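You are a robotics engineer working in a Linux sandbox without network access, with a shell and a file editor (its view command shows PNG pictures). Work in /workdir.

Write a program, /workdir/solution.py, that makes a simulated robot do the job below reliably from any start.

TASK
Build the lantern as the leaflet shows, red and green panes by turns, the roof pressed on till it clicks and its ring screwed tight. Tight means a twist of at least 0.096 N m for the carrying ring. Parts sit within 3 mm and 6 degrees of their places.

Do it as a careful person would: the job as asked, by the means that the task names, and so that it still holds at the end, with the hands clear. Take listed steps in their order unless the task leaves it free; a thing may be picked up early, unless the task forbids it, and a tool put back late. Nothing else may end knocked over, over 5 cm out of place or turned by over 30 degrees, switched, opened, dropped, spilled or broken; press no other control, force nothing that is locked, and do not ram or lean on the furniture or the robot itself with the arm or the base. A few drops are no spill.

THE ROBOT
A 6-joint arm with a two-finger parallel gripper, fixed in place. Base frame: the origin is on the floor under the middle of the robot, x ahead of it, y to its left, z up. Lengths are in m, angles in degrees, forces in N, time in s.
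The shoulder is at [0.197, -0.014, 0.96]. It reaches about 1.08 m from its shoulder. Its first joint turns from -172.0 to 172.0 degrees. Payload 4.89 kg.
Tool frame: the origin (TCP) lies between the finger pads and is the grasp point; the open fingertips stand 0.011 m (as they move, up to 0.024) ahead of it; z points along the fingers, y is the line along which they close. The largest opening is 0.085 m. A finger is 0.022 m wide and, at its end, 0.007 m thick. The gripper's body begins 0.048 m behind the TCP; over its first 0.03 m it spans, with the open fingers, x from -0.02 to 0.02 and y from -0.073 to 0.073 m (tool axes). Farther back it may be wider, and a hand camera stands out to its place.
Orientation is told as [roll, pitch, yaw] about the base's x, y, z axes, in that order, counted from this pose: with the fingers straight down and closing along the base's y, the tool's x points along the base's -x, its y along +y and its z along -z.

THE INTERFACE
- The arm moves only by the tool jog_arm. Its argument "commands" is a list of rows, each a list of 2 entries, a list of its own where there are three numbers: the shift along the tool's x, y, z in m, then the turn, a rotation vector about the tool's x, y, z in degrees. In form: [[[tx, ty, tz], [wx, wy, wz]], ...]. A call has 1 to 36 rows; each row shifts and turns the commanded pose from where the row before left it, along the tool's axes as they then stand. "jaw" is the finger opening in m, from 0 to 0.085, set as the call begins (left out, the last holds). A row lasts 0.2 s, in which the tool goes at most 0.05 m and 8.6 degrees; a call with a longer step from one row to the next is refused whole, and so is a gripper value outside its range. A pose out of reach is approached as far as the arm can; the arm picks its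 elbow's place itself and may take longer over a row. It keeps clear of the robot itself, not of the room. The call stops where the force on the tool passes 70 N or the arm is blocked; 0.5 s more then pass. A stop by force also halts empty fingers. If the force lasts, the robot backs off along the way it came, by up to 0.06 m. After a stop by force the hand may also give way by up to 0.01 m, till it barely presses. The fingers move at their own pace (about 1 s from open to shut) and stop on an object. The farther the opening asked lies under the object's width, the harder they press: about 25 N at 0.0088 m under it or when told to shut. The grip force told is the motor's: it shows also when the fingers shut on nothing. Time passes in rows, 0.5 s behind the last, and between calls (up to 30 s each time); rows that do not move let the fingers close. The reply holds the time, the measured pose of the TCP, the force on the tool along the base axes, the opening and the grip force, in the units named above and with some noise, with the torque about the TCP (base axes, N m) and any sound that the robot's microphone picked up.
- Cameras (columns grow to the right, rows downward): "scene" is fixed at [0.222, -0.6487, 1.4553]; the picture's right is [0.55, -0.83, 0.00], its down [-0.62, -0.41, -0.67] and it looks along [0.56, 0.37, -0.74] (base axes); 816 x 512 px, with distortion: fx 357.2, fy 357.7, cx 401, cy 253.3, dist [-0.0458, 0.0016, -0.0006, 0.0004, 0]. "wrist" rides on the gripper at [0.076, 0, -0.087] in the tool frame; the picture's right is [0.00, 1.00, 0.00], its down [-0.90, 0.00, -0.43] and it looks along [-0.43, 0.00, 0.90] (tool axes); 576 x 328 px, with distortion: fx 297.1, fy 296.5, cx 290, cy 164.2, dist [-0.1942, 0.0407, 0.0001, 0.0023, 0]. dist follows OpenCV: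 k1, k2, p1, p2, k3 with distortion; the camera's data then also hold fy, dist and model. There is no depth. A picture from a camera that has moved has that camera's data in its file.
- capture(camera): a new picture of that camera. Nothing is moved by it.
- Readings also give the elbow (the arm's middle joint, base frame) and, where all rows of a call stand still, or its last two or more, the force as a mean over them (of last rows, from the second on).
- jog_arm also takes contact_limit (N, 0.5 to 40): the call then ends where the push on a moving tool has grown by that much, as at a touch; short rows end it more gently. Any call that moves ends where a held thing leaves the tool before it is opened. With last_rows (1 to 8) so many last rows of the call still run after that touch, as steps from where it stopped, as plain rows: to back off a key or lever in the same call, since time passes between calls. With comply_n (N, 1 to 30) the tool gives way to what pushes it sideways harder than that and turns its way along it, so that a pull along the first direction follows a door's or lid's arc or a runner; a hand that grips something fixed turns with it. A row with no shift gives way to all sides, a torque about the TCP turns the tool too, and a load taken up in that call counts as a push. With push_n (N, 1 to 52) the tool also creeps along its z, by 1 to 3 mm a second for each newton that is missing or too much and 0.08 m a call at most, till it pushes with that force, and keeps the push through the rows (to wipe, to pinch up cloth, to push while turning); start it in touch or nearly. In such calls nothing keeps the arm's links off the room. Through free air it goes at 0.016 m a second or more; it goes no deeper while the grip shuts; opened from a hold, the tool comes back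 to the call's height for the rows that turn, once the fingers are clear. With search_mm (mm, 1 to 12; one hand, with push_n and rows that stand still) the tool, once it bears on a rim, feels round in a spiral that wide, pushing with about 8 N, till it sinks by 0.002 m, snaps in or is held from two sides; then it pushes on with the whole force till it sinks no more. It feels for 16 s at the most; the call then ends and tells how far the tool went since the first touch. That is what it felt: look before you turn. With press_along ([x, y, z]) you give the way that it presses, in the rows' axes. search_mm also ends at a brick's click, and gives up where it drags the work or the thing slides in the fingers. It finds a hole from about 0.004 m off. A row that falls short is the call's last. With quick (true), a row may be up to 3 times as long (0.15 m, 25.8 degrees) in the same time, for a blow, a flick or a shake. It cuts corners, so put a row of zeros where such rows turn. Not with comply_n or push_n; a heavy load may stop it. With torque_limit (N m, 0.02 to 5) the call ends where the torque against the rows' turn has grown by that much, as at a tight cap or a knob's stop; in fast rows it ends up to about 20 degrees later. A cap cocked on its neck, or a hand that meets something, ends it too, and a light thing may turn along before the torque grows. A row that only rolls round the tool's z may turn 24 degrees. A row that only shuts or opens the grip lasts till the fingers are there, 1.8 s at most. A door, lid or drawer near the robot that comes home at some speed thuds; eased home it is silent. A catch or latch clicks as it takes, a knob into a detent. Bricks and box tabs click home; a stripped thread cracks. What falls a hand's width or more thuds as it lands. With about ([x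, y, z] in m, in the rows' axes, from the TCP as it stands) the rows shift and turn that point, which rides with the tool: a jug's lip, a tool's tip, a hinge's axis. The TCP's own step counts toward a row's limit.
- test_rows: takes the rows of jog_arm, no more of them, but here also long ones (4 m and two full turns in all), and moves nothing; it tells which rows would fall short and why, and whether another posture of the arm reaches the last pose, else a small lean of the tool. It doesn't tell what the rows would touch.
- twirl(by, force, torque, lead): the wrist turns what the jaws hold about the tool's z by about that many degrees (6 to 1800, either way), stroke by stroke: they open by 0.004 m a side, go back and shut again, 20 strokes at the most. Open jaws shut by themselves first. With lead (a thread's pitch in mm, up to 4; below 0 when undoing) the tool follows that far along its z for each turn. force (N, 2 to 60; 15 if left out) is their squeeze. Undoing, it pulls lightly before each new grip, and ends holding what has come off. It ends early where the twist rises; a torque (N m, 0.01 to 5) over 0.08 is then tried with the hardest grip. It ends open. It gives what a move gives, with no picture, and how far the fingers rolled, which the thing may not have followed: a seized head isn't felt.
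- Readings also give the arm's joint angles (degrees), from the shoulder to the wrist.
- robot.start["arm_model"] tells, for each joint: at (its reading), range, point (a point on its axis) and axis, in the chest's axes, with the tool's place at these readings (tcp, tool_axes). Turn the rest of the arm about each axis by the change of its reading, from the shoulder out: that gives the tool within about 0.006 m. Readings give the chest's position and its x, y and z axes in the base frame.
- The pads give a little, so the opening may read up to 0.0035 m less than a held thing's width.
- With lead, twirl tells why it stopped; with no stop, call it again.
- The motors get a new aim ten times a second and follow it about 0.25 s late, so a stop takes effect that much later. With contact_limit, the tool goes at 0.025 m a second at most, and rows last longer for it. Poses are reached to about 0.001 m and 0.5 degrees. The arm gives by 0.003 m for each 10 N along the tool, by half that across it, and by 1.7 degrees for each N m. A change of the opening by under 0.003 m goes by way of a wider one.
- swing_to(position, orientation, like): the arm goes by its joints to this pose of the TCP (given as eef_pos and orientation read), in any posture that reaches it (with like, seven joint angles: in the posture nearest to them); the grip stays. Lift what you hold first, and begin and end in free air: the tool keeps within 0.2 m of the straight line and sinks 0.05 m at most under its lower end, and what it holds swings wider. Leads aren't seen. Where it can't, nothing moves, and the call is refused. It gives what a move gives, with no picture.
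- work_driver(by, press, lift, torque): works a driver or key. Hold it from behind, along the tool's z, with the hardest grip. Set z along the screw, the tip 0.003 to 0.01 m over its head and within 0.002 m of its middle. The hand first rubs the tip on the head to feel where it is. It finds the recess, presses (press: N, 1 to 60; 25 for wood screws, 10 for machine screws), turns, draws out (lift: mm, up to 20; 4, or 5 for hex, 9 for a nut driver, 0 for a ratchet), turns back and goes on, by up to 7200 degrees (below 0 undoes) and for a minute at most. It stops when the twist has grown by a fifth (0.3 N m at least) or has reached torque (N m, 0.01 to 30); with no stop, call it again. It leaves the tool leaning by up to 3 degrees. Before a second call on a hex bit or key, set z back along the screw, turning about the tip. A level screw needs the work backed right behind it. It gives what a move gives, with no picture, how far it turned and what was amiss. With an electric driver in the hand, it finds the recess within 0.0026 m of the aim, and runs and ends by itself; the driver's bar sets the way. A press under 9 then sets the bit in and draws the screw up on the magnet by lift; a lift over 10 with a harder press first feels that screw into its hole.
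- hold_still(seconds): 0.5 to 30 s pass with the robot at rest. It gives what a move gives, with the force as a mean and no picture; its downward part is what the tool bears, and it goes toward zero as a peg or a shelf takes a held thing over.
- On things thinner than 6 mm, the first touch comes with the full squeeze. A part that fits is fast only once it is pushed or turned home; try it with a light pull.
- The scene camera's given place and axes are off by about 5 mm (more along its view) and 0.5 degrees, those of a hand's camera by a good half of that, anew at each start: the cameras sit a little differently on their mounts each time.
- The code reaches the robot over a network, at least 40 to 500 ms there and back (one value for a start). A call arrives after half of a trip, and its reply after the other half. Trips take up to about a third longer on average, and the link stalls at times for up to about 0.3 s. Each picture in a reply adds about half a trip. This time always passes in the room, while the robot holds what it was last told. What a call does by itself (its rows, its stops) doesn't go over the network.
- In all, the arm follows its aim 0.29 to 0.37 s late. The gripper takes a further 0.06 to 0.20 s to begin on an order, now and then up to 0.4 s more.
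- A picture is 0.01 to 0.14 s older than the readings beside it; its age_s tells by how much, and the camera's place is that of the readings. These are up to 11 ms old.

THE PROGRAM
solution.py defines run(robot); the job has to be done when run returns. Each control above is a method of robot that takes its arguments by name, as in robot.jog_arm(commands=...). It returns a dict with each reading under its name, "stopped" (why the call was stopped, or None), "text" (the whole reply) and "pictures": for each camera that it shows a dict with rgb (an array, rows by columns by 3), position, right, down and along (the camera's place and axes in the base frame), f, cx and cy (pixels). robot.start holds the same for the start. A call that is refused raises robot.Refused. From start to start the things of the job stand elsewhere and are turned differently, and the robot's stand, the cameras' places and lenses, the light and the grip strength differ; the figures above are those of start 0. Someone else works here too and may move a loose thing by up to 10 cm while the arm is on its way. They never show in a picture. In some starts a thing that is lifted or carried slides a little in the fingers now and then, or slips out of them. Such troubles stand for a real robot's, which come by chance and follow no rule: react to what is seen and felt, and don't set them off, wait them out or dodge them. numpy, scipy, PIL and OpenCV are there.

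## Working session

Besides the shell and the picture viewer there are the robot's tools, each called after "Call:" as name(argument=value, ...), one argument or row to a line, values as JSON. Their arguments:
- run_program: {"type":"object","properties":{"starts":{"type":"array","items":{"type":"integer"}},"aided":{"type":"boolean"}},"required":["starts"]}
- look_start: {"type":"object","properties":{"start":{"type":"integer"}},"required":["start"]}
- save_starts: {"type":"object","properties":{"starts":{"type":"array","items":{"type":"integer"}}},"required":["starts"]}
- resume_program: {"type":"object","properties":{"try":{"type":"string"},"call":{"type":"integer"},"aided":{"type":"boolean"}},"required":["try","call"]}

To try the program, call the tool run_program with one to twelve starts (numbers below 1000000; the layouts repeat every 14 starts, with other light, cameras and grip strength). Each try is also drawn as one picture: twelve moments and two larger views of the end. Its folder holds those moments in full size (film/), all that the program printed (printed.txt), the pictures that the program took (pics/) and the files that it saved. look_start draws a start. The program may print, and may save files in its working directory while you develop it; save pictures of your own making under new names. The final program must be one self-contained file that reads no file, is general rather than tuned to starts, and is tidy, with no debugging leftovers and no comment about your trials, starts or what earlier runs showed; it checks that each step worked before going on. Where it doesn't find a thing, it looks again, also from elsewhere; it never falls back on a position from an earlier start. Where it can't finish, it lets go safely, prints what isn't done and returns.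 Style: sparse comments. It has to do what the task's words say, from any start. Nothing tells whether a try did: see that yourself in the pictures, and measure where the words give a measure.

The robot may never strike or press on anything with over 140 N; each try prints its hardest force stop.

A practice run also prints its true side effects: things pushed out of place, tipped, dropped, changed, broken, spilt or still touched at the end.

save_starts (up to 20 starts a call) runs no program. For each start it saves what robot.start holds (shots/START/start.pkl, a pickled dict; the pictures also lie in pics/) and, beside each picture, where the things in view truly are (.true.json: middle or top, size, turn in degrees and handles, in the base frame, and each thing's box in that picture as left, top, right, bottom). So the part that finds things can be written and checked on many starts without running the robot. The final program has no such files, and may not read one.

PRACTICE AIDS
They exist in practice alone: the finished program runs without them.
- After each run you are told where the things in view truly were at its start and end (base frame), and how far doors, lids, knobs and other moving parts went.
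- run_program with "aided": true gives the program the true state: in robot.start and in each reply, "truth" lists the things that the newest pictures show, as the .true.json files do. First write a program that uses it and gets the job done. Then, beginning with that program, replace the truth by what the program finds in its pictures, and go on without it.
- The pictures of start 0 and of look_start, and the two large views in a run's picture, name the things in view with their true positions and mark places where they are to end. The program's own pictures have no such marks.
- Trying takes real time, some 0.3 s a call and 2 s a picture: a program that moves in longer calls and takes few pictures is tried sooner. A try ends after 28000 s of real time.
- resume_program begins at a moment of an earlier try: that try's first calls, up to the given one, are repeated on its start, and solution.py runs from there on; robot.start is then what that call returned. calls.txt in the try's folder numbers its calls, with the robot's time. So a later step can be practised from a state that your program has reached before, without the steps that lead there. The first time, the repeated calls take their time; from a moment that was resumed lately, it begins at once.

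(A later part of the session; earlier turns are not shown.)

```bash
cd /workdir && cat src/p5_steps.py
```

```text
# The leaflet's steps: the part, its place in the base, the turns that suit it, the height of the rim that it passes.
SIDES = np.arange(0, 360, 60)
STEPS = ([("cup", pose(UP * FLOOR), SIDES + 90, PEG_TOP), ("tea", pose(UP * TEA_SEAT), SIDES + 90, FLOOR + CUP_HEIGHT)]
         + [(kind, standing(towards(angle) * CHANNEL + UP * height, angle + 90), (0, 180), POST_TOP)
            for kind, height, angles in (("red", FLOOR, SIDES[::2]), ("green", FLOOR, SIDES[1::2]),
                                         ("band", FLOOR + PANE_HEIGHT, SIDES)) for angle in angles]
         + [("roof", pose(UP * ROOF_SEAT), SIDES, POST_TOP),
            ("ring", pose(UP * RING_START), np.arange(0, 360, 10), ROOF_SEAT + STUD_TOP)])
PECKS = [(0, 0), (0, 0), (0, 1.5), (0, -1.5), (2, 0), (-2, 0), (0, 0)]
WIDE_REACHES = (16, 12, 8, 5, 3, 2, 2)
TIGHT = 0.15


class Job:
    def __init__(self, robot):
        self.arm, self.bench = Arm(robot), Bench()
        self.held, self.searches = None, 0

    # Looking

    def look(self):
        shot = self.arm.look()
        if self.held:
            shot.seen *= 1 - shot.silhouette(placed(shot.tool @ self.held.hold, self.held.shape), 6)
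        return shot

    def sweep(self, shift):
        """Pictures of the whole table."""
        shots = []
        for distance, lean, angles in ((590, 0, (-66, -44, -22, 0)), (760, 6, (-6, -24, -42, -60))):
            for angle in np.add(angles, shift):
                self.arm.travel(tool_pose(polar(distance, angle, 1130), angle, lean), 1130, None if self.held else 85)
                shots.append(self.look())
        return shots

    def views(self, target, distance, angles, least_height):
        """Pictures of a place from several sides, each given as a turn and a slant."""
        shots = []
        for turn, slant in angles:
            for share in (1, 0.7, 0.4, 0):
                goal = view_pose(target, distance, bearing(target) + turn * share, slant)
                goal = within_reach(backed(goal, max(least_height - at(goal)[2], 0)))
                if Posture(goal).stretch < STRETCH + 2 and abs(Posture(goal).roll) < ROLL_LIMIT:
                    self.arm.travel(goal, self.safe_height() + 10, None if self.held else 85)
                    break
            shots.append(self.look())
        return shots

    def survey(self):
        for shift in (0, 9, -9):
            shots = self.sweep(shift)
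            self.arm.eye.mount, self.arm.eye.wood = np.eye(4), wood_colour(shots)
            missing = self.bench.take_stock(shots)
            if not missing:
                return shots
        raise Trouble("could not find the " + missing)

    def seek_base(self):
        for shift in (0, 9, -9):
            if self.bench.base in self.bench.refresh(self.sweep(shift), self.held):
                return
        raise Trouble("could not find the base")

    def measure_base(self, calibrate=False):
        """Close views of the base; they also tell how the camera sits on its mount."""
        base, eye = self.bench.base, self.arm.eye
        angles = ((-130, 25), (-60, 45), (0, 20), (60, 45), (130, 25))[::1 if calibrate else 2]
        for _ in range(3):
            shots, mount = self.views(base.place + UP * 60, 230, angles, self.safe_height() + 10), eye.mount
            frame, support = refine(shots, base.shape, base.frame, (10, 10, 10 * calibrate, 0, 0, 20),
                                    reaches=WIDE_REACHES, blockers=base.blockers, calibrate=calibrate)
            if support.min() > 0.3 and support.mean() > 0.5:
                base.frame = frame
                return
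            eye.mount = mount
            self.seek_base()
        raise Trouble("could not measure the base")

    def base_stayed(self, shot):
        base = copy(self.bench.base)
        found = self.bench.fit(base, [shot], (5, 3, 2, 2), 2.0)
        before = self.bench.base.frame
        return found and length(base.place - at(before)) + length(turn_between(before, base.frame)) < 0.9

    def find(self, thing):
        """Looks for a part that fell or was moved: round its last place, then over the whole table."""
        bench, centre, best = self.bench, thing.place, (0.0, None)
        for shift, enough in ((0, 0.4), (9, 0.3), (-9, 0.22), (None, 0.22)):
            self.searches += 1
            angles = [(turn + (0, 18, -18)[self.searches % 3], slant)
                      for turn, slant in ((-125, 35), (-45, 42), (45, 42), (125, 35))]
            target = np.r_[centre[:2], bench.table.z + 15]
            shots = self.views(target, 220, angles, self.safe_height() - 20)
            best = max(best, bench.locate(thing, shots, Grid(target, 140, 2.5)), key=lambda result: result[0])
            if best[0] > enough:
                return bench.rest(thing, best[1])
            if shift is not None:
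                shots = self.sweep(shift)
                bench.refresh(shots, thing)
                plain, frame = bench.locate(thing, shots, bench.table.grid)
                centre = at(frame) if plain > 0.15 else centre
        raise Trouble("could not find the " + NAMES[thing.kind])

    def sight(self, thing):
        """Checks, from just above it, that a standing part is where it was; False if it is far off."""
        shot, before = self.look(), thing.frame
        if thing.kind in SHEETS:
            frame, plain = sight_sheet(shot, before, SHEETS[thing.kind], COLOURS[thing.kind], across=9, along=12)
            if plain < 0.4:
                raise Lost("it isn't where it stood")
            x, y, _ = at(inverse(before) @ frame)
            if thing.rack:
                change = pose(before[:3, 1] * y)
                thing.rack.frame = change @ thing.rack.frame
                self.bench.carry_along(thing.rack, change)
            thing.frame = before @ pose((x, y, 0))
        elif not self.bench.fit(thing, [shot], WIDE_REACHES):
            raise Lost("it isn't where it stood")
        return length(thing.place - at(before)) < 8

    def check_hold(self, shot):
        """Measures how the held part has slid in the fingers."""
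        thing = self.held
        frame, colour = shot.tool @ thing.hold, COLOURS[thing.kind]
        if thing.kind in SHEETS:
            found, plain = sight_sheet(shot, frame, SHEETS[thing.kind], colour, along=6, down=14)
            seen = plain > 0.2
        else:
            found, support = max((refine([shot], thing.shape, raised(frame, -drop), (1, 1, 3, 0, 0, 0), colour,
                                         (5, 3, 2, 2)) for drop in range(0, 17, 4)), key=lambda fit: fit[1][0])
            seen = support[0] > 0.3
        shift = at(inverse(frame) @ found) * seen
        thing.hold = thing.hold @ pose(np.sign(shift) * np.maximum(abs(shift) - 0.8, 0))

    # Handling

    def safe_height(self):
        """The TCP's height at which the fingers and what they hold pass over everything."""
        top = max(part[:, 2].max() for part in self.bench.base.parts())
        return top + 25 + (max(length(at(self.held.hold)), 24) if self.held else 24)

    def rise(self, least=0):
        self.arm.move(raised(self.arm.tool, max(self.safe_height() - at(self.arm.tool)[2], least)), 25)

    def close_on(self, grasp):
        """From the hover to the grasp, by touch, and shuts the fingers."""
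        arm = self.arm
        arm.settle(backed(grasp.tool, 22), tolerance=0.6, tries=3)
        met = arm.feel(grasp.tool[:3, 2], [(22, 3)], 5) and length(at(arm.tool) - at(grasp.tool)) > 4
        if not met:
            arm.settle(grasp.tool, tolerance=0.7, tries=3)
            if abs(arm.grip() - grasp.width) < max(1.6, grasp.width / 16):
                return True
            arm.release(grasp.opening)
        arm.move(backed(grasp.tool, HOVER), 15)
        return False

    def grip(self, thing, sighted=True):
        for _ in range(4):
            grasp, before = self.bench.plan(thing), thing.frame
            if not grasp:
                raise Trouble("there is no way to grip the " + NAMES[thing.kind])
            self.arm.travel(backed(grasp.tool, HOVER), self.safe_height(), grasp.opening)
            if not (sighted and thing.upright) or self.sight(thing):
                break
        tool = thing.frame @ inverse(before) @ grasp.tool
        if not self.close_on(grasp._replace(tool=tool)):
            raise Lost("the fingers didn't find it")
        if thing.kind in ("cup", "tea") and thing.upright:
            thing.frame = standing(thing.place, yaw_of(tool))
        # The pads centre the part and turn it to themselves; they don't take up the hand's other errors.
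        miss = at(inverse(self.arm.tool) @ tool) * (1, 0, 1)
        turn = turn_between(self.arm.tool, tool) * (0, 1, thing.kind == "roof")
        thing.hold, thing.rack = pose(miss, turn) @ inverse(tool) @ thing.frame, None
        self.arm.holding, self.held = self.arm.opening, thing

    def pick(self, thing):
        self.grip(thing)
        self.arm.move(raised(self.arm.tool, 20), 5)

    def let_go(self):
        thing, self.held = self.held, None
        thing.frame = self.arm.tool @ thing.hold
        self.arm.release(self.arm.opening + 10)

    def set_down(self, avoid=NO_OBSTACLES):
        thing = self.held
        seat = self.bench.resting_place(thing, self.arm.opening + 10, avoid)
        if seat is None:
            raise Trouble("there is no room to set the %s down" % NAMES[thing.kind])
        self.arm.travel(raised(seat @ inverse(thing.hold), 22), self.safe_height())
        self.arm.settle(raised(seat @ inverse(thing.hold), 22), tolerance=1, tries=3)
        self.arm.feel(-UP, [(10, 3), (18, 1.5)], 3)
        self.let_go()
        thing.frame = seat
        self.arm.move(backed(self.arm.tool, HOVER), 10)

    def take(self, thing):
        """Ends with the part upright in an upright hand, after setting it down nearer if need be."""
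        for _ in range(4):
            self.pick(thing)
            if thing.upright and lean_of(self.arm.tool) < 2:
                return
            self.set_down()
        raise Trouble("the %s stays out of reach" % NAMES[thing.kind])

    def recover(self, thing, seat=None):
        """Looks for a lost part. One that fell right into its seat is left for the fingers to feel there."""
        if self.held:
            self.let_go()
            guided = thing.kind not in SHEETS or thing.place[2] < self.bench.table.z + POST_TOP - 2
            if seat is not None and guided and length(thing.place[:2] - seat[:2]) < 3:
                thing.frame = standing(seat, yaw_of(thing.frame))
                return
        self.find(thing)

    def drag_base(self, goal):
        arm, base = self.arm, self.bench.base
        before, way = base.frame, np.r_[goal - base.place[:2], 0]
        grasp = self.bench.base_grasp(way[:2])
        arm.travel(backed(grasp.tool, HOVER), self.safe_height(), grasp.opening)
        if not self.bench.fit(base, [self.look()]):
            return self.seek_base()
        grasp = grasp._replace(tool=base.frame @ inverse(before) @ grasp.tool)
        if length(base.place - at(before)) < 8 and self.close_on(grasp):
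            start = at(arm.tool)
            arm.feel(way / length(way), [(length(way), 5)], 15)
            base.frame = pose((at(arm.tool) - start) * (1, 1, 0)) @ base.frame
            arm.release(30)
            arm.move(backed(arm.tool, HOVER), 15)
            if not self.bench.fit(base, [self.look()], WIDE_REACHES):
                self.seek_base()

    def place_base(self):
        """Slides the base to where the hand gets at it and at the parts. True if anything had to be moved."""
        bench = self.bench
        for attempt in range(10):
            lanes = bench.lanes()
            if bench.good_sites(bench.base.place) and not len(lanes):
                return attempt > 0
            small = [thing for thing in bench.loose if thing.kind in ("cup", "tea", "ring") and bench.plan(thing)]
            path = bench.choose_site(lanes, *small)
            first = [thing for thing in small if bench.must_go_first(thing, path)]
            if not first:
                self.drag_base(path[-1])
                continue
            thing = min(first, key=lambda t: radius(t.place))
            try:
                self.pick(thing)
                self.set_down(np.vstack([lanes, np.c_[path, np.tile((BASE_RADIUS + 10, 0), (len(path), 1))]]))
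            except Lost:
                self.recover(thing)
        raise Trouble("could not bring the base within reach")

    def lower_into(self, seat, entry):
        """Lowers the held part to its seat, past a rim that lies so much higher. True if it came to rest there."""
        arm, thing = self.arm, self.held

        def left():
            return at(arm.tool @ thing.hold)[2] - at(seat)[2]

        arm.settle(raised(seat @ inverse(thing.hold), entry + 9), length(at(thing.hold)))
        quick = max(entry - 12, 0)
        met = arm.feel(-UP, [(15, 2), (quick, 5), (entry - quick - 2, 2)], 4)
        if thing.kind in SHEETS and left() > 1.5:
            self.check_hold(arm.look())
            if abs(left() - entry) < 2.5:
                arm.jog([STILL] * 3, push_n=6, search_mm=4, press_along=list(-UP @ arm.tool[:3, :3]))
            if 1.5 < left() < entry - 1:
                met = arm.feel(-UP, [(left() + 3, 3)], 7)
        # The ring is fast on its stud from the first touch, and pulling at it would lift the roof off.
        if met and left() < (9 if thing.kind == "ring" else min(entry / 2, 9)):
            return True
        arm.move(raised(arm.tool, entry + 9 - left()), 5)
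        return False

    def deliver(self, local, turns, entry):
        """Brings the held part into its place. False if the base turns out to be out of reach."""
        arm, thing, base = self.arm, self.held, self.bench.base
        for x, y in PECKS:
            if thing.kind not in SHEETS:
                self.rise()
                self.check_hold(arm.look())
            seat = min((base.frame @ local @ standing((0, 0, 0), turn) for turn in turns),
                       key=lambda frame: abs(Posture(frame @ inverse(thing.hold)).roll))
            arm.travel(raised(seat @ inverse(thing.hold), entry + 20), self.safe_height())
            shot = None if thing.kind in ("roof", "ring") else self.look()
            if thing.kind in SHEETS:
                self.check_hold(shot)
            if (shot is None or self.base_stayed(shot)) and self.lower_into(seat @ pose((x, y, 0)), entry):
                return True
            self.measure_base()
            if not self.bench.good_sites(base.place):
                return False
        raise Trouble("the %s doesn't go into its place" % NAMES[thing.kind])

    def install(self, kind, local, turns, rim):
        """Takes the nearest part of that kind to its place in the base, and gets it back if it is lost."""
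        arm, bench = self.arm, self.bench
        thing = min((t for t in bench.loose if t.kind == kind), key=lambda t: radius(t.place))
        for _ in range(8):
            try:
                if thing.upright and length(thing.place - at(bench.base.frame @ local)) < 3.5:
                    self.grip(thing, sighted=False)
                    if not arm.feel(-UP, [(9, 1.5)], 4):
                        continue
                else:
                    if self.place_base():
                        self.measure_base()
                    self.take(thing)
                    if not self.deliver(local, turns, rim - at(local)[2]):
                        self.set_down()
                        continue
                {"roof": self.press_roof, "ring": self.screw_ring}.get(kind, self.let_go)()
            except Lost:
                self.recover(thing, at(bench.base.frame @ local))
                continue
            self.rise(40)
            return bench.add(thing, standing(at(local), yaw_of(inverse(bench.base.frame) @ thing.frame)))
        raise Trouble("could not fit the " + NAMES[kind])

    # The roof and its ring

    def press_till_click(self):
        for force in (12, 18, 28):
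            if not self.arm.latched:
                self.arm.jog([STILL] * 6, push_n=force)
        if not self.arm.latched:
            raise Trouble("the roof doesn't click")

    def press_roof(self):
        self.press_till_click()
        self.let_go()

    def mean_twist(self, count=6):
        twists = []
        for _ in range(count):
            self.arm.jog([STILL])
            twists.append(self.arm.twist)
        return np.mean(twists)

    def tighten(self):
        """Turns the ring on with the hardest grip, leaning on the roof. True once the twist is enough."""
        if self.arm.grip() < GRIPS["ring"][3] / 2:
            raise Lost("the ring isn't on its stud")
        for _ in range(12):
            self.arm.jog([[(0, 0, 0), (0, 0, 1.5)]] * 2, push_n=10)
            if self.mean_twist() > TIGHT:
                return True
        return False

    def screw_ring(self):
        """Runs the ring down by half turns with fingers that barely close on it, then tightens it."""
        arm, ring, centre = self.arm, self.held, at(self.arm.tool)
        ring.frame, self.held = arm.tool @ ring.hold, None
        for stroke in range(1, 15):
            if Posture(arm.tool).roll > 20:
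                arm.release(46)
                arm.jog([[(0, 0, 0), (0, 0, -22.5)]] * 8)
                arm.settle(tool_pose(centre - UP * RING_PITCH * min(stroke / 2, 4), yaw_of(arm.tool)), tries=3)
            arm.release(9)
            rows = [[(0, 0, 0), (0, 0, 6)]] * round((90 - Posture(arm.tool).roll) / 6)
            if arm.jog(rows, torque_limit=0.06) and self.tighten():
                break
        else:
            if not self.tighten():
                raise Trouble("the ring doesn't get tight")
        self.press_till_click()
        arm.release(46)

    def build(self):
        overview = self.survey()
        self.place_base()
        self.measure_base(calibrate=True)
        self.bench.refit(overview)
        for step in STEPS:
            self.install(*step)
        self.rise(60)

    def give_up(self):
        """Sets down what the hand holds and takes the hand away."""
        if self.held:
            try:
                self.set_down()
            except Lost:
                pass
            except Trouble:
                self.arm.holding = False
                self.arm.feel(-UP, [(250, 4)], 4)
        self.arm.release(self.arm.opening + 12)
        self.arm.move(raised(self.arm.tool, 100), 15)


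def run(robot):
    job = Job(robot)
    try:
        job.build()
    except (Trouble, robot.Refused) as trouble:
        left = [NAMES[step[0]] for step in STEPS[len(job.bench.built):]]
        print("Stopped: %s. Not fitted: %s." % (trouble, ", ".join(left)))
        job.give_up()
```

```bash
cd /workdir && cat src/p3_arm.py; cat dev/wrap.py; cat dev/build.py; cat dev/sh.sh
```

```text
# The arm's links.
PAN_AXIS, UPPER_ARM, FOREARM, SIDESTEP, WRIST, HAND = np.array([60.0, 0.0, 960.0]), 425, 392, 134, 100, 242
STRETCH, ROLL_LIMIT, SITE_RADIUS = 812, 170, 828
STILL = [[0, 0, 0], [0, 0, 0]]


def radius(place):
    return length(np.asarray(place)[..., :2] - PAN_AXIS[:2])


def bearing(place):
    return heading(np.asarray(place)[:2] - PAN_AXIS[:2])


def polar(distance, angle, z):
    return PAN_AXIS * (1, 1, 0) + towards(angle) * distance + UP * z


class Posture:
    """How the arm stands for a pose of the tool."""

    def __init__(self, tool):
        x, z = tool[:3, 0], tool[:3, 2]
        wrist = at(tool) - HAND * z
        self.pan = bearing(wrist) - np.degrees(np.arcsin(SIDESTEP / max(radius(wrist), SIDESTEP)))
        side = towards(self.pan + 90)
        ahead = np.cross(z, side) / length(np.cross(z, side))
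        self.roll = np.degrees(np.arctan2(-x @ np.cross(z, ahead), -x @ ahead))
        self.chain = [at(tool) - 150 * z, wrist, wrist - WRIST * ahead, wrist - WRIST * ahead - SIDESTEP * side]
        self.stretch = length(self.chain[-1] - PAN_AXIS)
        self.possible = self.stretch < STRETCH and abs(self.roll) < ROLL_LIMIT

    def balls(self):
        """The wrist and the forearm as balls: x, y, z, radius."""
        way = (self.chain[-1] - PAN_AXIS) / self.stretch
        along = min((UPPER_ARM ** 2 - FOREARM ** 2 + self.stretch ** 2) / (2 * self.stretch), UPPER_ARM)
        upward = np.cross(way, towards(self.pan + 90))
        chain = self.chain + [PAN_AXIS + way * along + upward * np.sqrt(UPPER_ARM ** 2 - along ** 2)]
        centres = np.vstack([np.linspace(a, b, int(length(b - a) / 25) + 2) for a, b in zip(chain, chain[1:])])
        housing = self.chain[-1] - np.outer((0, 15, 30), towards(self.pan + 90))
        return np.vstack([np.c_[centres, np.full(len(centres), 46.0)], np.c_[housing, np.full(3, 52.0)]])


@lru_cache(maxsize=64)
def hand_balls(opening):
    """The fingers, the gripper's body and the camera as balls in the tool's frame."""
    points = []
    for part in finger_shape(opening):
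        for side in part.reshape(2, -1, 3):
            points += [np.linspace(a, b, int(length(b - a) / 6) + 1, endpoint=False)
                       for a, b in zip(side, np.roll(side, -1, 0))]
    points = np.vstack(points)
    points = np.vstack([points, points[points[:, 0] > 0] * (0, 1, 1)])
    body = [(0, 0, -70, 22), (0, 0, -105, 42), (0, 0, -130, 42), (76, 0, -87, 34), (50, 0, -115, 28)]
    return np.vstack([np.c_[points, np.ones(len(points))], body])


def columns(parts):
    """Upright cylinders around the parts: x, y, radius, top."""
    return np.array([[*p[:, :2].mean(0), length(p[:, :2] - p[:, :2].mean(0)).max(), p[:, 2].max()] for p in parts])


def all_balls(tool, hand):
    return np.vstack([np.c_[apply(tool, hand[:, :3]), hand[:, 3]], Posture(tool).balls()])


def lowest(tool, hand, arm=False):
    balls = all_balls(tool, hand) if arm else np.c_[apply(tool, hand[:, :3]), hand[:, 3]]
    return (balls[:, 2] - balls[:, 3]).min()


def clearance(tool, hand, obstacles, ample=15.0):
    """The least gap between the obstacles and the hand or the arm, up to an ample one."""
    gaps = [ample]
    balls = all_balls(tool, hand)
    for group in (balls[balls[:, 3] <= 1], balls[balls[:, 3] > 1]):
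        middle = group[:, :2].mean(0)
        span = (length(group[:, :2] - middle) + group[:, 3]).max() + ample
        near = obstacles[(length(obstacles[:, :2] - middle) - obstacles[:, 2] < span)
                         & (obstacles[:, 3] > (group[:, 2] - group[:, 3]).min() - ample)]
        aside = length(group[:, None, :2] - near[:, :2]) - near[:, 2]
        above = group[:, 2:3] - near[:, 3]
        gap = np.where((aside > 0) & (above > 0), np.hypot(aside, above), np.maximum(aside, above))
        gaps.append((gap - group[:, 3:]).min(initial=ample))
    return min(gaps)


def within_reach(tool):
    """The pose, leaned outward as little as the arm needs."""
    axis = towards(bearing(at(tool)) - 90)
    for lean in np.arange(0, 40, 0.5):
        leaned = pose(at(tool), axis * lean) @ pose(-at(tool)) @ tool
        if Posture(leaned).stretch < STRETCH + 1:
            return leaned
    return tool


def waypoints(start, goal, step):
    """Poses along a straight line, with the hand turning the way that its last joint allows."""
    def numbers(tool):
        axis = np.cross(-UP, tool[:3, 2])
        swing = axis * np.degrees(np.arctan2(length(axis), -tool[2, 2])) / max(length(axis), 1e-9)
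        posture = Posture(tool)
        return np.r_[at(tool), swing, wrap(yaw_of(pose(turn=-swing) @ tool), near=posture.pan - posture.roll)]

    first, last = numbers(start), numbers(goal)
    change = last - first
    count = int(np.ceil(max(length(change[:3]) / step, (length(change[3:6]) + abs(change[6])) / 7, 0.01)))
    return [within_reach(pose(v[:3], v[3:6]) @ tool_pose((0, 0, 0), v[6]))
            for v in np.linspace(first, last, count + 1)[1:]]


class Arm:
    def __init__(self, robot):
        self.robot, self.eye = robot, Eye()
        self.holding = self.latched = False
        self.read(robot.start)

    def read(self, reply):
        turn = Rotation.from_euler("xyz", reply["orientation"], degrees=True).as_rotvec()
        self.tool = pose(np.array(reply["eef_pos"]) * 1000, np.degrees(turn)) @ pose(turn=(0, 180, 0))
        self.opening = reply["gripper_width"] * 1000
        self.force = np.array(reply.get("mean force", reply["ft_force"]), float)
        self.twist = -np.array(reply["wrist_torque"], float) @ self.tool[:3, 2]
        self.stopped = reply.get("stopped") or ""
        if "leant on" in reply["text"]:
            self.stopped += " the arm leant on something"
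        heard = str(reply.get("heard"))
        if "snap" in heard or "pop" in heard:
            self.latched = heard.rfind("snap") > heard.rfind("pop")

    def look(self):
        picture = self.robot.capture(camera="wrist")["pictures"]["wrist"]
        return Shot(picture, self.tool, self.opening, self.eye)

    def jog(self, rows, opening=None, **options):
        """Runs rows given in mm and degrees. True if something stopped them."""
        if opening is not None:
            options["jaw"] = float(np.clip(opening, 0, 85)) / 1000
        for first in range(0, len(rows), 36):
            commands = [[[float(v) / 1000 for v in shift], [float(v) for v in turn]]
                        for shift, turn in rows[first:first + 36]]
            self.read(self.robot.jog_arm(commands=commands, **options))
            if self.holding and (self.opening < self.holding - 1.5 or "left the tool" in self.stopped):
                self.holding = False
                raise Lost("it slipped out of the fingers")
            if self.stopped:
                return True
        return False

    def follow(self, frames, **options):
        rows = []
        for before, after in zip([self.tool] + frames, frames):
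            shift, turn = at(inverse(before) @ after), turn_between(before, after)
            count = int(max(length(shift) / 49, length(turn) / 8.5)) + 1
            rows += [[pose(turn=-turn * k / count)[:3, :3] @ shift / count, turn / count] for k in range(count)]
        return self.jog(rows, **options)

    def move(self, goal, step=40, **options):
        return self.follow(waypoints(self.tool, goal, step), **options)

    def travel(self, goal, height, opening=None):
        """Up to that height, across, and down to the goal."""
        height = max(height, min(at(self.tool)[2], at(goal)[2]))
        frames, start = [], self.tool
        for stop in (raised(start, max(height - at(start)[2], 0)), raised(goal, max(height - at(goal)[2], 0)), goal):
            if length(at(stop) - at(start)) + length(turn_between(start, stop)) > 1:
                frames += waypoints(start, stop, 30 if self.holding else 42)
                frames.append(frames[-1])
                start = stop
        if self.follow(frames or [goal], opening=opening):
            raise Trouble("the arm was stopped on its way: " + self.stopped)

    def settle(self, goal, ahead=20.0, tolerance=0.45, tries=6):
        """Brings the point so far ahead of the TCP onto that of the goal, by the arm's own readings."""
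        point = np.array([0, 0, ahead])
        if length(at(goal) - at(self.tool)) > 3:
            self.move(goal, 15)
        for _ in range(tries):
            miss, turn = apply(goal, point) - apply(self.tool, point), turn_between(self.tool, goal)
            turn = 0.7 * turn * (length(turn) > 0.45)
            if length(miss[:2]) < tolerance and abs(miss[2]) < min(1.2, 0.3 + tolerance) and not turn.any():
                break
            self.jog([[0.7 * miss @ self.tool[:3, :3] - np.cross(np.radians(turn), point), turn], STILL])

    def feel(self, way, stages, limit):
        """Goes along a way in stages of (distance, step), past light rubbing. True if it met something."""
        origin, ends = at(self.tool), np.cumsum([distance for distance, _ in stages])
        for _ in range(8):
            before = gone = (at(self.tool) - origin) @ way
            rows = []
            while gone < ends[-1] - 0.2:
                step = min(stages[np.searchsorted(ends, gone + 0.1)][1], ends[-1] - gone)
                rows.append([way @ self.tool[:3, :3] * step, (0, 0, 0)])
                gone += step
            if not self.jog(rows, contact_limit=limit):
                return False
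            if (at(self.tool) - origin) @ way - before < 0.8:
                break
        return True

    def grip(self):
        self.jog([STILL] * 3, opening=0)
        return self.opening

    def release(self, opening):
        self.holding = False
        self.jog([STILL] * 2, opening=opening)


# ---- development logging ----
import pickle as _pk, time as _tm, traceback as _tb
_JT = open('joints.txt', 'w', buffering=1); _LOG = open('log.txt', 'w', buffering=1); _S = {'n': 0, 'd': 0, 't': 0, 'calls': -1, 'truth': {}}
np.set_printoptions(precision=2, suppress=True, linewidth=220)
def _f(v):
    if isinstance(v, Thing): return '%s@%s' % (v.kind, _f(v.frame))
    if isinstance(v, np.ndarray) and v.shape == (4, 4): return '<%.1f %.1f %.1f y%.1f t%.1f>' % (*at(v), yaw_of(v), np.degrees(np.arccos(min(abs(v[2, 2]), 1))))
    if isinstance(v, np.ndarray): return str(v) if v.size < 13 else '..'
    if isinstance(v, (float, np.floating)): return '%.2f' % v
    if isinstance(v, (tuple, list)): return '(' + ','.join(_f(x) for x in v) + ')' if len(v) < 5 else '..'
    if isinstance(v, (int, str, bool, type(None), np.integer, np.bool_)): return str(v)
    return '.'
def _log(*a): print('%6.1f #%d' % (_S['t'], _S['calls']), ' ' * _S['d'] + ' '.join(map(str, a)), file=_LOG)
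def _trace(owner, name, enter=False, extra=None):
    fn = owner[name] if isinstance(owner, dict) else getattr(owner, name)
    def w(*a, **k):
        args = ','.join(_f(x) for x in a if _f(x) != '.')
        if enter: _log('>' + name, args)
        _S['d'] += 1
        try: r = fn(*a, **k)
        except Exception as e:
            _S['d'] -= 1; _log('!' + name, type(e).__name__, e); raise
        _S['d'] -= 1
        if not enter or r is not None: _log(name, args if not enter else '', '->', _f(r), extra(a, r) if extra else '')
        return r
    if isinstance(owner, dict): owner[name] = w
    else: setattr(owner, name, w)
_refine = refine
def refine(*a, **k):
    r = _refine(*a, **k)
    if not _S.get('quiet'): _log('refine', _f(r[0]), r[1], 'd' + _f(inverse(a[2]) @ r[0]))
    return r
_locate = locate
def locate(*a):
    _S['quiet'] = 1
    _pk.dump(dict(kind=a[0], n=_S['n'], count=len(a[1]), z=a[2].z, centre=a[3].place([a[3].count / 2] * 2), known=a[4]), open('loc_%03d.pkl' % _S['n'], 'wb'))
    try: return _locate(*a)
    finally: _S['quiet'] = 0
_trace(globals(), 'sight_sheet', extra=lambda a, r: 'd' + _f(at(inverse(a[1]) @ r[0])))
for _n in 'survey seek_base measure_base find sight grip set_down drag_base lower_into deliver install press_roof screw_ring tighten give_up recover'.split(): _trace(Job, _n, enter=True)
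for _n in 'base_stayed mean_twist close_on'.split(): _trace(Job, _n)
for _n in 'detect locate resting_place choose_site'.split(): _trace(Bench, _n)
_trace(Bench, 'rest', extra=lambda a, r: _f(a[1]) + ' mid' + _f(np.vstack(a[1].parts()).mean(0)))
_trace(Job, 'let_go', extra=lambda a, r: 'F' + _f(a[0].arm.force))
_trace(Arm, 'feel', extra=lambda a, r: _f(a[0].tool) + ' F' + _f(a[0].force)); _trace(Arm, 'grip')
_trace(Arm, 'settle', extra=lambda a, r: 'miss' + _f(apply(a[1], (0, 0, a[2] if len(a) > 2 else 20)) - apply(a[0].tool, (0, 0, a[2] if len(a) > 2 else 20))))
_read = Arm.read
def _read2(self, reply):
    _read(self, reply); _S['rep'] = reply; _S['t'] = reply['time']; _S['calls'] += 1
    odd = {k: v for k, v in reply.items() if k not in ('stopped', 'text', 'time', 'eef_pos', 'orientation', 'ft_force', 'wrist_torque', 'gripper_width', 'grasp_force', 'joint angles', 'elbow', "joints allow a turn about the tool's z of", 'chest position', 'chest axes', 'truth', 'pictures', 'mean force', 'arm_model') and not k.startswith('stopped') and 'so far' not in k}
    if odd or (self.stopped and 'as much as was asked' not in self.stopped): _log('**', self.stopped.split('; the comm')[0], odd, _f(self.tool), 'w%.1f' % self.opening)
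    _JT.write('%.1f #%d %s %s w%.1f F%s T%s %s\n' % (_S['t'], _S['calls'], _f(self.tool), reply['joint angles'], self.opening, reply.get('mean force', reply['ft_force']), reply['wrist_torque'], self.stopped[:60]))
    if abs(reply['joint angles'][6] - Posture(self.tool).roll) > 3: _log('** roll', reply['joint angles'], Posture(self.tool).roll)
Arm.read = _read2
def _truth(ts):
    for t in ts:
        n = t['name']; c = np.array(t['centre']) * 1000; sheet = 'pane' in n or 'band' in n
        old = _S['truth'].setdefault(n, [])
        if not sheet: del old[:-1]
        if not any(length(c - o) < 1.8 and abs(t['tilt'] - ot) < 3 for o, ot in old):
            if not sheet or t['tilt'] > 2 or not any(abs(c[2] - z) < 1.1 for z in (779, 762)): _log('TRUTH', n, c, 'yaw', t['yaw'], 'tilt', t['tilt'])
            old.append((c, t['tilt']))
_run = run
def run(robot):
    class R:
        Refused = robot.Refused; start = robot.start
        def __getattr__(self, n): return getattr(robot, n)
        def capture(self, **k):
            rep = robot.capture(**k); d = dict(rep['pictures'][k['camera']])
            _truth(rep.get('truth') or []); _S['calls'] += 1; out = rep; rep = {**_S['rep'], **rep}
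            Rm = Rotation.from_euler('xyz', rep['orientation'], degrees=True).as_matrix() @ np.diag([-1., 1, -1])
            d.update(p=np.array(rep['eef_pos']), R=Rm, rep={a: b for a, b in rep.items() if a != 'pictures'}, mount=_S['eye'].mount, wood=_S['eye'].wood)
            _pk.dump(d, open('snap_%03d_x.pkl' % _S['n'], 'wb')); _log('snap', _S['n']); _S['n'] += 1
            return out
    _init = Eye.__init__
    def _i(self): _init(self); _S['eye'] = self
    Eye.__init__ = _i
    t0 = _tm.time()
    try: _run(R())
    except Exception: _tb.print_exc(); _log(_tb.format_exc())
    _log('END real %.0f s, cpu %.0f' % (_tm.time() - t0, _tm.process_time()), 'mount', _f(at(_S['eye'].mount)))
import glob,sys,os
os.chdir('/workdir')
s=''.join(open(f).read() for f in sorted(glob.glob('src/p*.py')))
if len(sys.argv)>1:
    s+=open('dev/wrap.py').read()
    for f in sys.argv[2:]: s+=open(f).read()
open('solution.py','w').write(s); compile(s,'solution.py','exec'); print(len(s.splitlines()),'lines')
#!/bin/bash
f=/workdir/runs/$1/log.txt
flt() { grep -v -E "\*\* +\{'hardest|as much as was asked \{'hardest" $f; }
if [ "$2" = "" ]; then flt | grep -E "\*\*|!|END|>seek|>drag|>set_down|Trace|Error|File|Stopped|>install|rest |locate|DROP|SKIP|close_on.*False|lower_into  -> False|TRUTH.*tilt ([1-9][0-9]|[3-9])" | grep -v -E "!take|!install|!deliver|!grip|!close_on|!lower|!set_down|'snap'|slipped out|Lost it isn't where it stood$^" | sed -E 's/ t0\.[0-9]>/>/g; s/>install ([a-z]*).*/>\1/; s/ +/ /g; s/stopped in row//; s/locate.*-> /locate /; s/rest .*None/rest/; s/close_on.*->/close_on/; s/\.[0-9]+ #/ #/; s/; the fingers.*//' | cut -c1-130 | awk '{ if ($3 ~ /^>(cup|tea|red|green|band|roof|ring)$/) printf "%s@%d ", $3, $1; else printf "\n%s\n", $0 }' | grep -v '^$' | head -${N:-30}
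else flt | awk -v a=$2 -v b=${3:-1e9} '$1>=a && $1<=b' | grep -v -E ">sight|sight  ->" | sed 's/ t0\.[0-9]>/>/g; s/sight_sheet .*-> (/sheet (/; s/settle .*None/settle/; s/feel .*->/feel/; s/locate.*-> /locate /; s/rest .*None/rest/; s/  */ /g' | cut -c1-150 | head -${N:-45}; fi
```

```bash
cd /workdir && cat src/p1_geom.py
```

```text
"""Builds the lantern: cup, tea light, red panes, green panes, bands, roof, ring.

Lengths are in mm and angles in degrees; only the class Arm speaks metres.
A pose is a 4 x 4 matrix. A thing's origin lies in the middle of its underside.
"""
from collections import namedtuple
from copy import copy
from functools import lru_cache
from itertools import product

import cv2
import numpy as np
from scipy.spatial.transform import Rotation

# Sizes of the kit's parts.
FLOOR, POST_TOP, POST_RADIUS, CHANNEL, BASE_RADIUS = 18.0, 110.0, 62.7, 53.65, 75.0
SHEET_WIDTH, SHEET_THICK, PANE_HEIGHT, BAND_HEIGHT = 53.0, 3.0, 62.0, 28.0
RACK_WIDTH, RACK_LENGTH, RACK_HEIGHT, SLOT_FLOOR = 60.0, 238.0, 16.0, 8.0
SLOTS = np.arange(-100.0, 101.0, 40.0)
CUP_HEIGHT, TEA_HEIGHT, STUD_TOP, PEG_TOP, HOOP_WIDTH = 50.2, 17.0, 73.5, 28.0, 35.0
TEA_SEAT, ROOF_SEAT, RING_START, RING_PITCH = 61.0, 102.0, 172.4, 1.0

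NAMES = {"base": "base", "cup": "candle cup", "tea": "tea light", "red": "red pane", "green": "green pane",
         "band": "pierced band", "roof": "roof", "ring": "carrying ring"}
UP = np.array([0.0, 0.0, 1.0])


class Trouble(Exception):
    """A step can't be finished."""


class Lost(Trouble):
    """The part is not where it was thought to be: not in the hand, or not in its place."""


def wrap(angle, period=360.0, near=0.0):
    return (angle - near + period / 2) % period - period / 2 + near


def heading(vector):
    return np.degrees(np.arctan2(vector[1], vector[0]))


def towards(angle):
    return np.array([np.cos(np.radians(angle)), np.sin(np.radians(angle)), 0.0])


def pose(place=(0, 0, 0), turn=(0, 0, 0)):
    result = np.eye(4)
    result[:3, :3] = Rotation.from_rotvec(np.radians(turn)).as_matrix()
    result[:3, 3] = place
    return result


def standing(place, yaw=0.0):
    return pose(place, (0, 0, yaw))


def tool_pose(place, yaw, lean=0.0):
    """Fingers down, then leaned towards the heading yaw; the camera looks that way too."""
    return standing(place, yaw) @ pose(turn=(0, 180 - lean, 0))


def raised(frame, height):
    return pose(UP * height) @ frame


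def at(frame):
    return frame[:3, 3]


def yaw_of(frame):
    return heading(frame[:3, 1]) - 90


def turn_between(first, second):
    return np.degrees(Rotation.from_matrix(first[:3, :3].T @ second[:3, :3]).as_rotvec())


def tilt_of(frame):
    return np.degrees(np.arccos(np.clip(frame[2, 2], -1, 1)))


def apply(frame, points):
    return np.asarray(points) @ frame[:3, :3].T + at(frame)


def inverse(frame):
    return np.linalg.inv(frame)


def length(vector):
    return np.linalg.norm(vector, axis=-1)


def lathe(profile, sides=36):
    angles = np.radians(30 + np.arange(sides) * 360 / sides)
    stretch = 1 / np.cos(np.pi / sides)
    return np.array([[r * stretch * np.cos(a), r * stretch * np.sin(a), z]
                     for r, z in profile for a in angles])


def box(xs, ys, zs):
    return np.array([[x, y, z] for x in xs for y in ys for z in zs], float)


def prism(half_width, section):
    return np.array([[x, y, z] for x in (-half_width, half_width) for y, z in section], float)


def hoop(radius, wire, height, pieces=18):
    a, b = np.meshgrid(np.linspace(0, 2 * np.pi, pieces + 1), np.arange(10) * np.pi / 5, indexing="ij")
    out = radius + wire * np.cos(b)
    rings = np.stack([out * np.cos(a), wire * np.sin(b), height + out * np.sin(a)], -1)
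    return [rings[i:i + 2].reshape(-1, 3) for i in range(pieces)]


def base_shape():
    parts = [lathe([(64.5, 10.5), (64.5, 14.5), (62.2, 16.8)], 6)]
    for side in range(6):
        spin = standing((0, 0, 0), 60 * side)
        for sign in (1, -1):
            parts.append(apply(spin, box((50.0, 57.3), (23 * sign, 29.1 * sign), (16.8, POST_TOP))))
        parts.append(apply(spin, lathe([(2.9, 16.8), (2.9, POST_TOP)], 12) + towards(30) * POST_RADIUS))
    return parts


def slabs(width, depth, height, across=1, along=1):
    """A box, cut into smaller ones."""
    xs, ys = np.linspace(-width / 2, width / 2, across + 1), np.linspace(-depth / 2, depth / 2, along + 1)
    return [box(xs[i:i + 2], ys[j:j + 2], (0, height)) for i in range(across) for j in range(along)]


def racked_shape(height):
    return [slabs(SHEET_WIDTH, SHEET_THICK, height)[0] + (0, y, SLOT_FLOOR) for y in SLOTS]


def placed(frame, shape):
    return [apply(frame, part) for part in shape]


# A shape is a list of convex parts.
SHEETS = {"red": PANE_HEIGHT, "green": PANE_HEIGHT, "band": BAND_HEIGHT}
SHAPES = {
    "base": base_shape(),
    "roof": [lathe([(62.6, 0), (62.6, 11.1), (54.5, 15.6)], 6),
             lathe([(54.5, 15.6), (42.8, 32.7), (27.9, 44.8), (12.2, 51)], 6),
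             lathe([(12.2, 40), (12.2, 64.5)]), lathe([(2.2, 50), (2.2, STUD_TOP)], 12)],
    "cup": [lathe([(15.8, 0), (15.8, 1.4), (7.1, 8.5)]), lathe([(7.1, 5), (7.1, 40)]),
            lathe([(7.1, 32.8), (22.2, 42.6), (22.2, CUP_HEIGHT)])],
    "ring": [lathe([(10.15, 0), (10.15, 3.1), (7.3, 5.7)], 24),
             lathe([(7.3, 3), (7.3, 13.4), (3, 16.4)], 24)] + hoop(14.9, 2.63, 31),
    "tea": [lathe([(19, TEA_HEIGHT - 0.01), (19, TEA_HEIGHT)])],
    "rack": slabs(RACK_WIDTH, RACK_LENGTH, RACK_HEIGHT),
    **{kind: slabs(SHEET_WIDTH, SHEET_THICK, height) for kind, height in SHEETS.items()},
}
RACK_TABS = [box((-13, 13), (side * 116, side * 146), (0, 8)) for side in (1, -1)]
PERIOD = {"base": 60, "roof": 60, "ring": 180, "rack": 180}

# The same things as the hand has to keep clear of them.
BULK = {**SHAPES, "rack": slabs(RACK_WIDTH - 6, RACK_LENGTH + 30, RACK_HEIGHT - 3, 3, 14),
        "tea": [lathe([(19, 0), (19, TEA_HEIGHT)])],
        **{kind: slabs(SHEET_WIDTH, SHEET_THICK, height, 8) for kind, height in SHEETS.items()}}


def fingertip(opening):
    """How far the fingertips stand ahead of the TCP."""
    return 24 - 57.15 + np.sqrt(57.15 ** 2 - (opening / 2 - 5.5) ** 2)


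def finger_shape(opening):
    y, z = opening / 2, fingertip(opening)
    finger = [prism(11, [(y, z), (y + 7, z), (y + 7.5, z - 37), (y, z - 37)]),
              prism(7.5, [(y + 7, z - 3), (y + 14, z - 16), (y + 15, z - 37), (y + 7, z - 37)]),
              prism(13.5, [(y + 1, z - 37), (y + 16, z - 33), (y + 31, z - 48), (y + 1, z - 50)]),
              prism(19.5, [(y + 1, z - 41), (y + 10, z - 38), (y + 31, z - 50), (66, -72), (66, -90), (7, -90)])]
    return finger + [part * (1, -1, 1) for part in finger]
```

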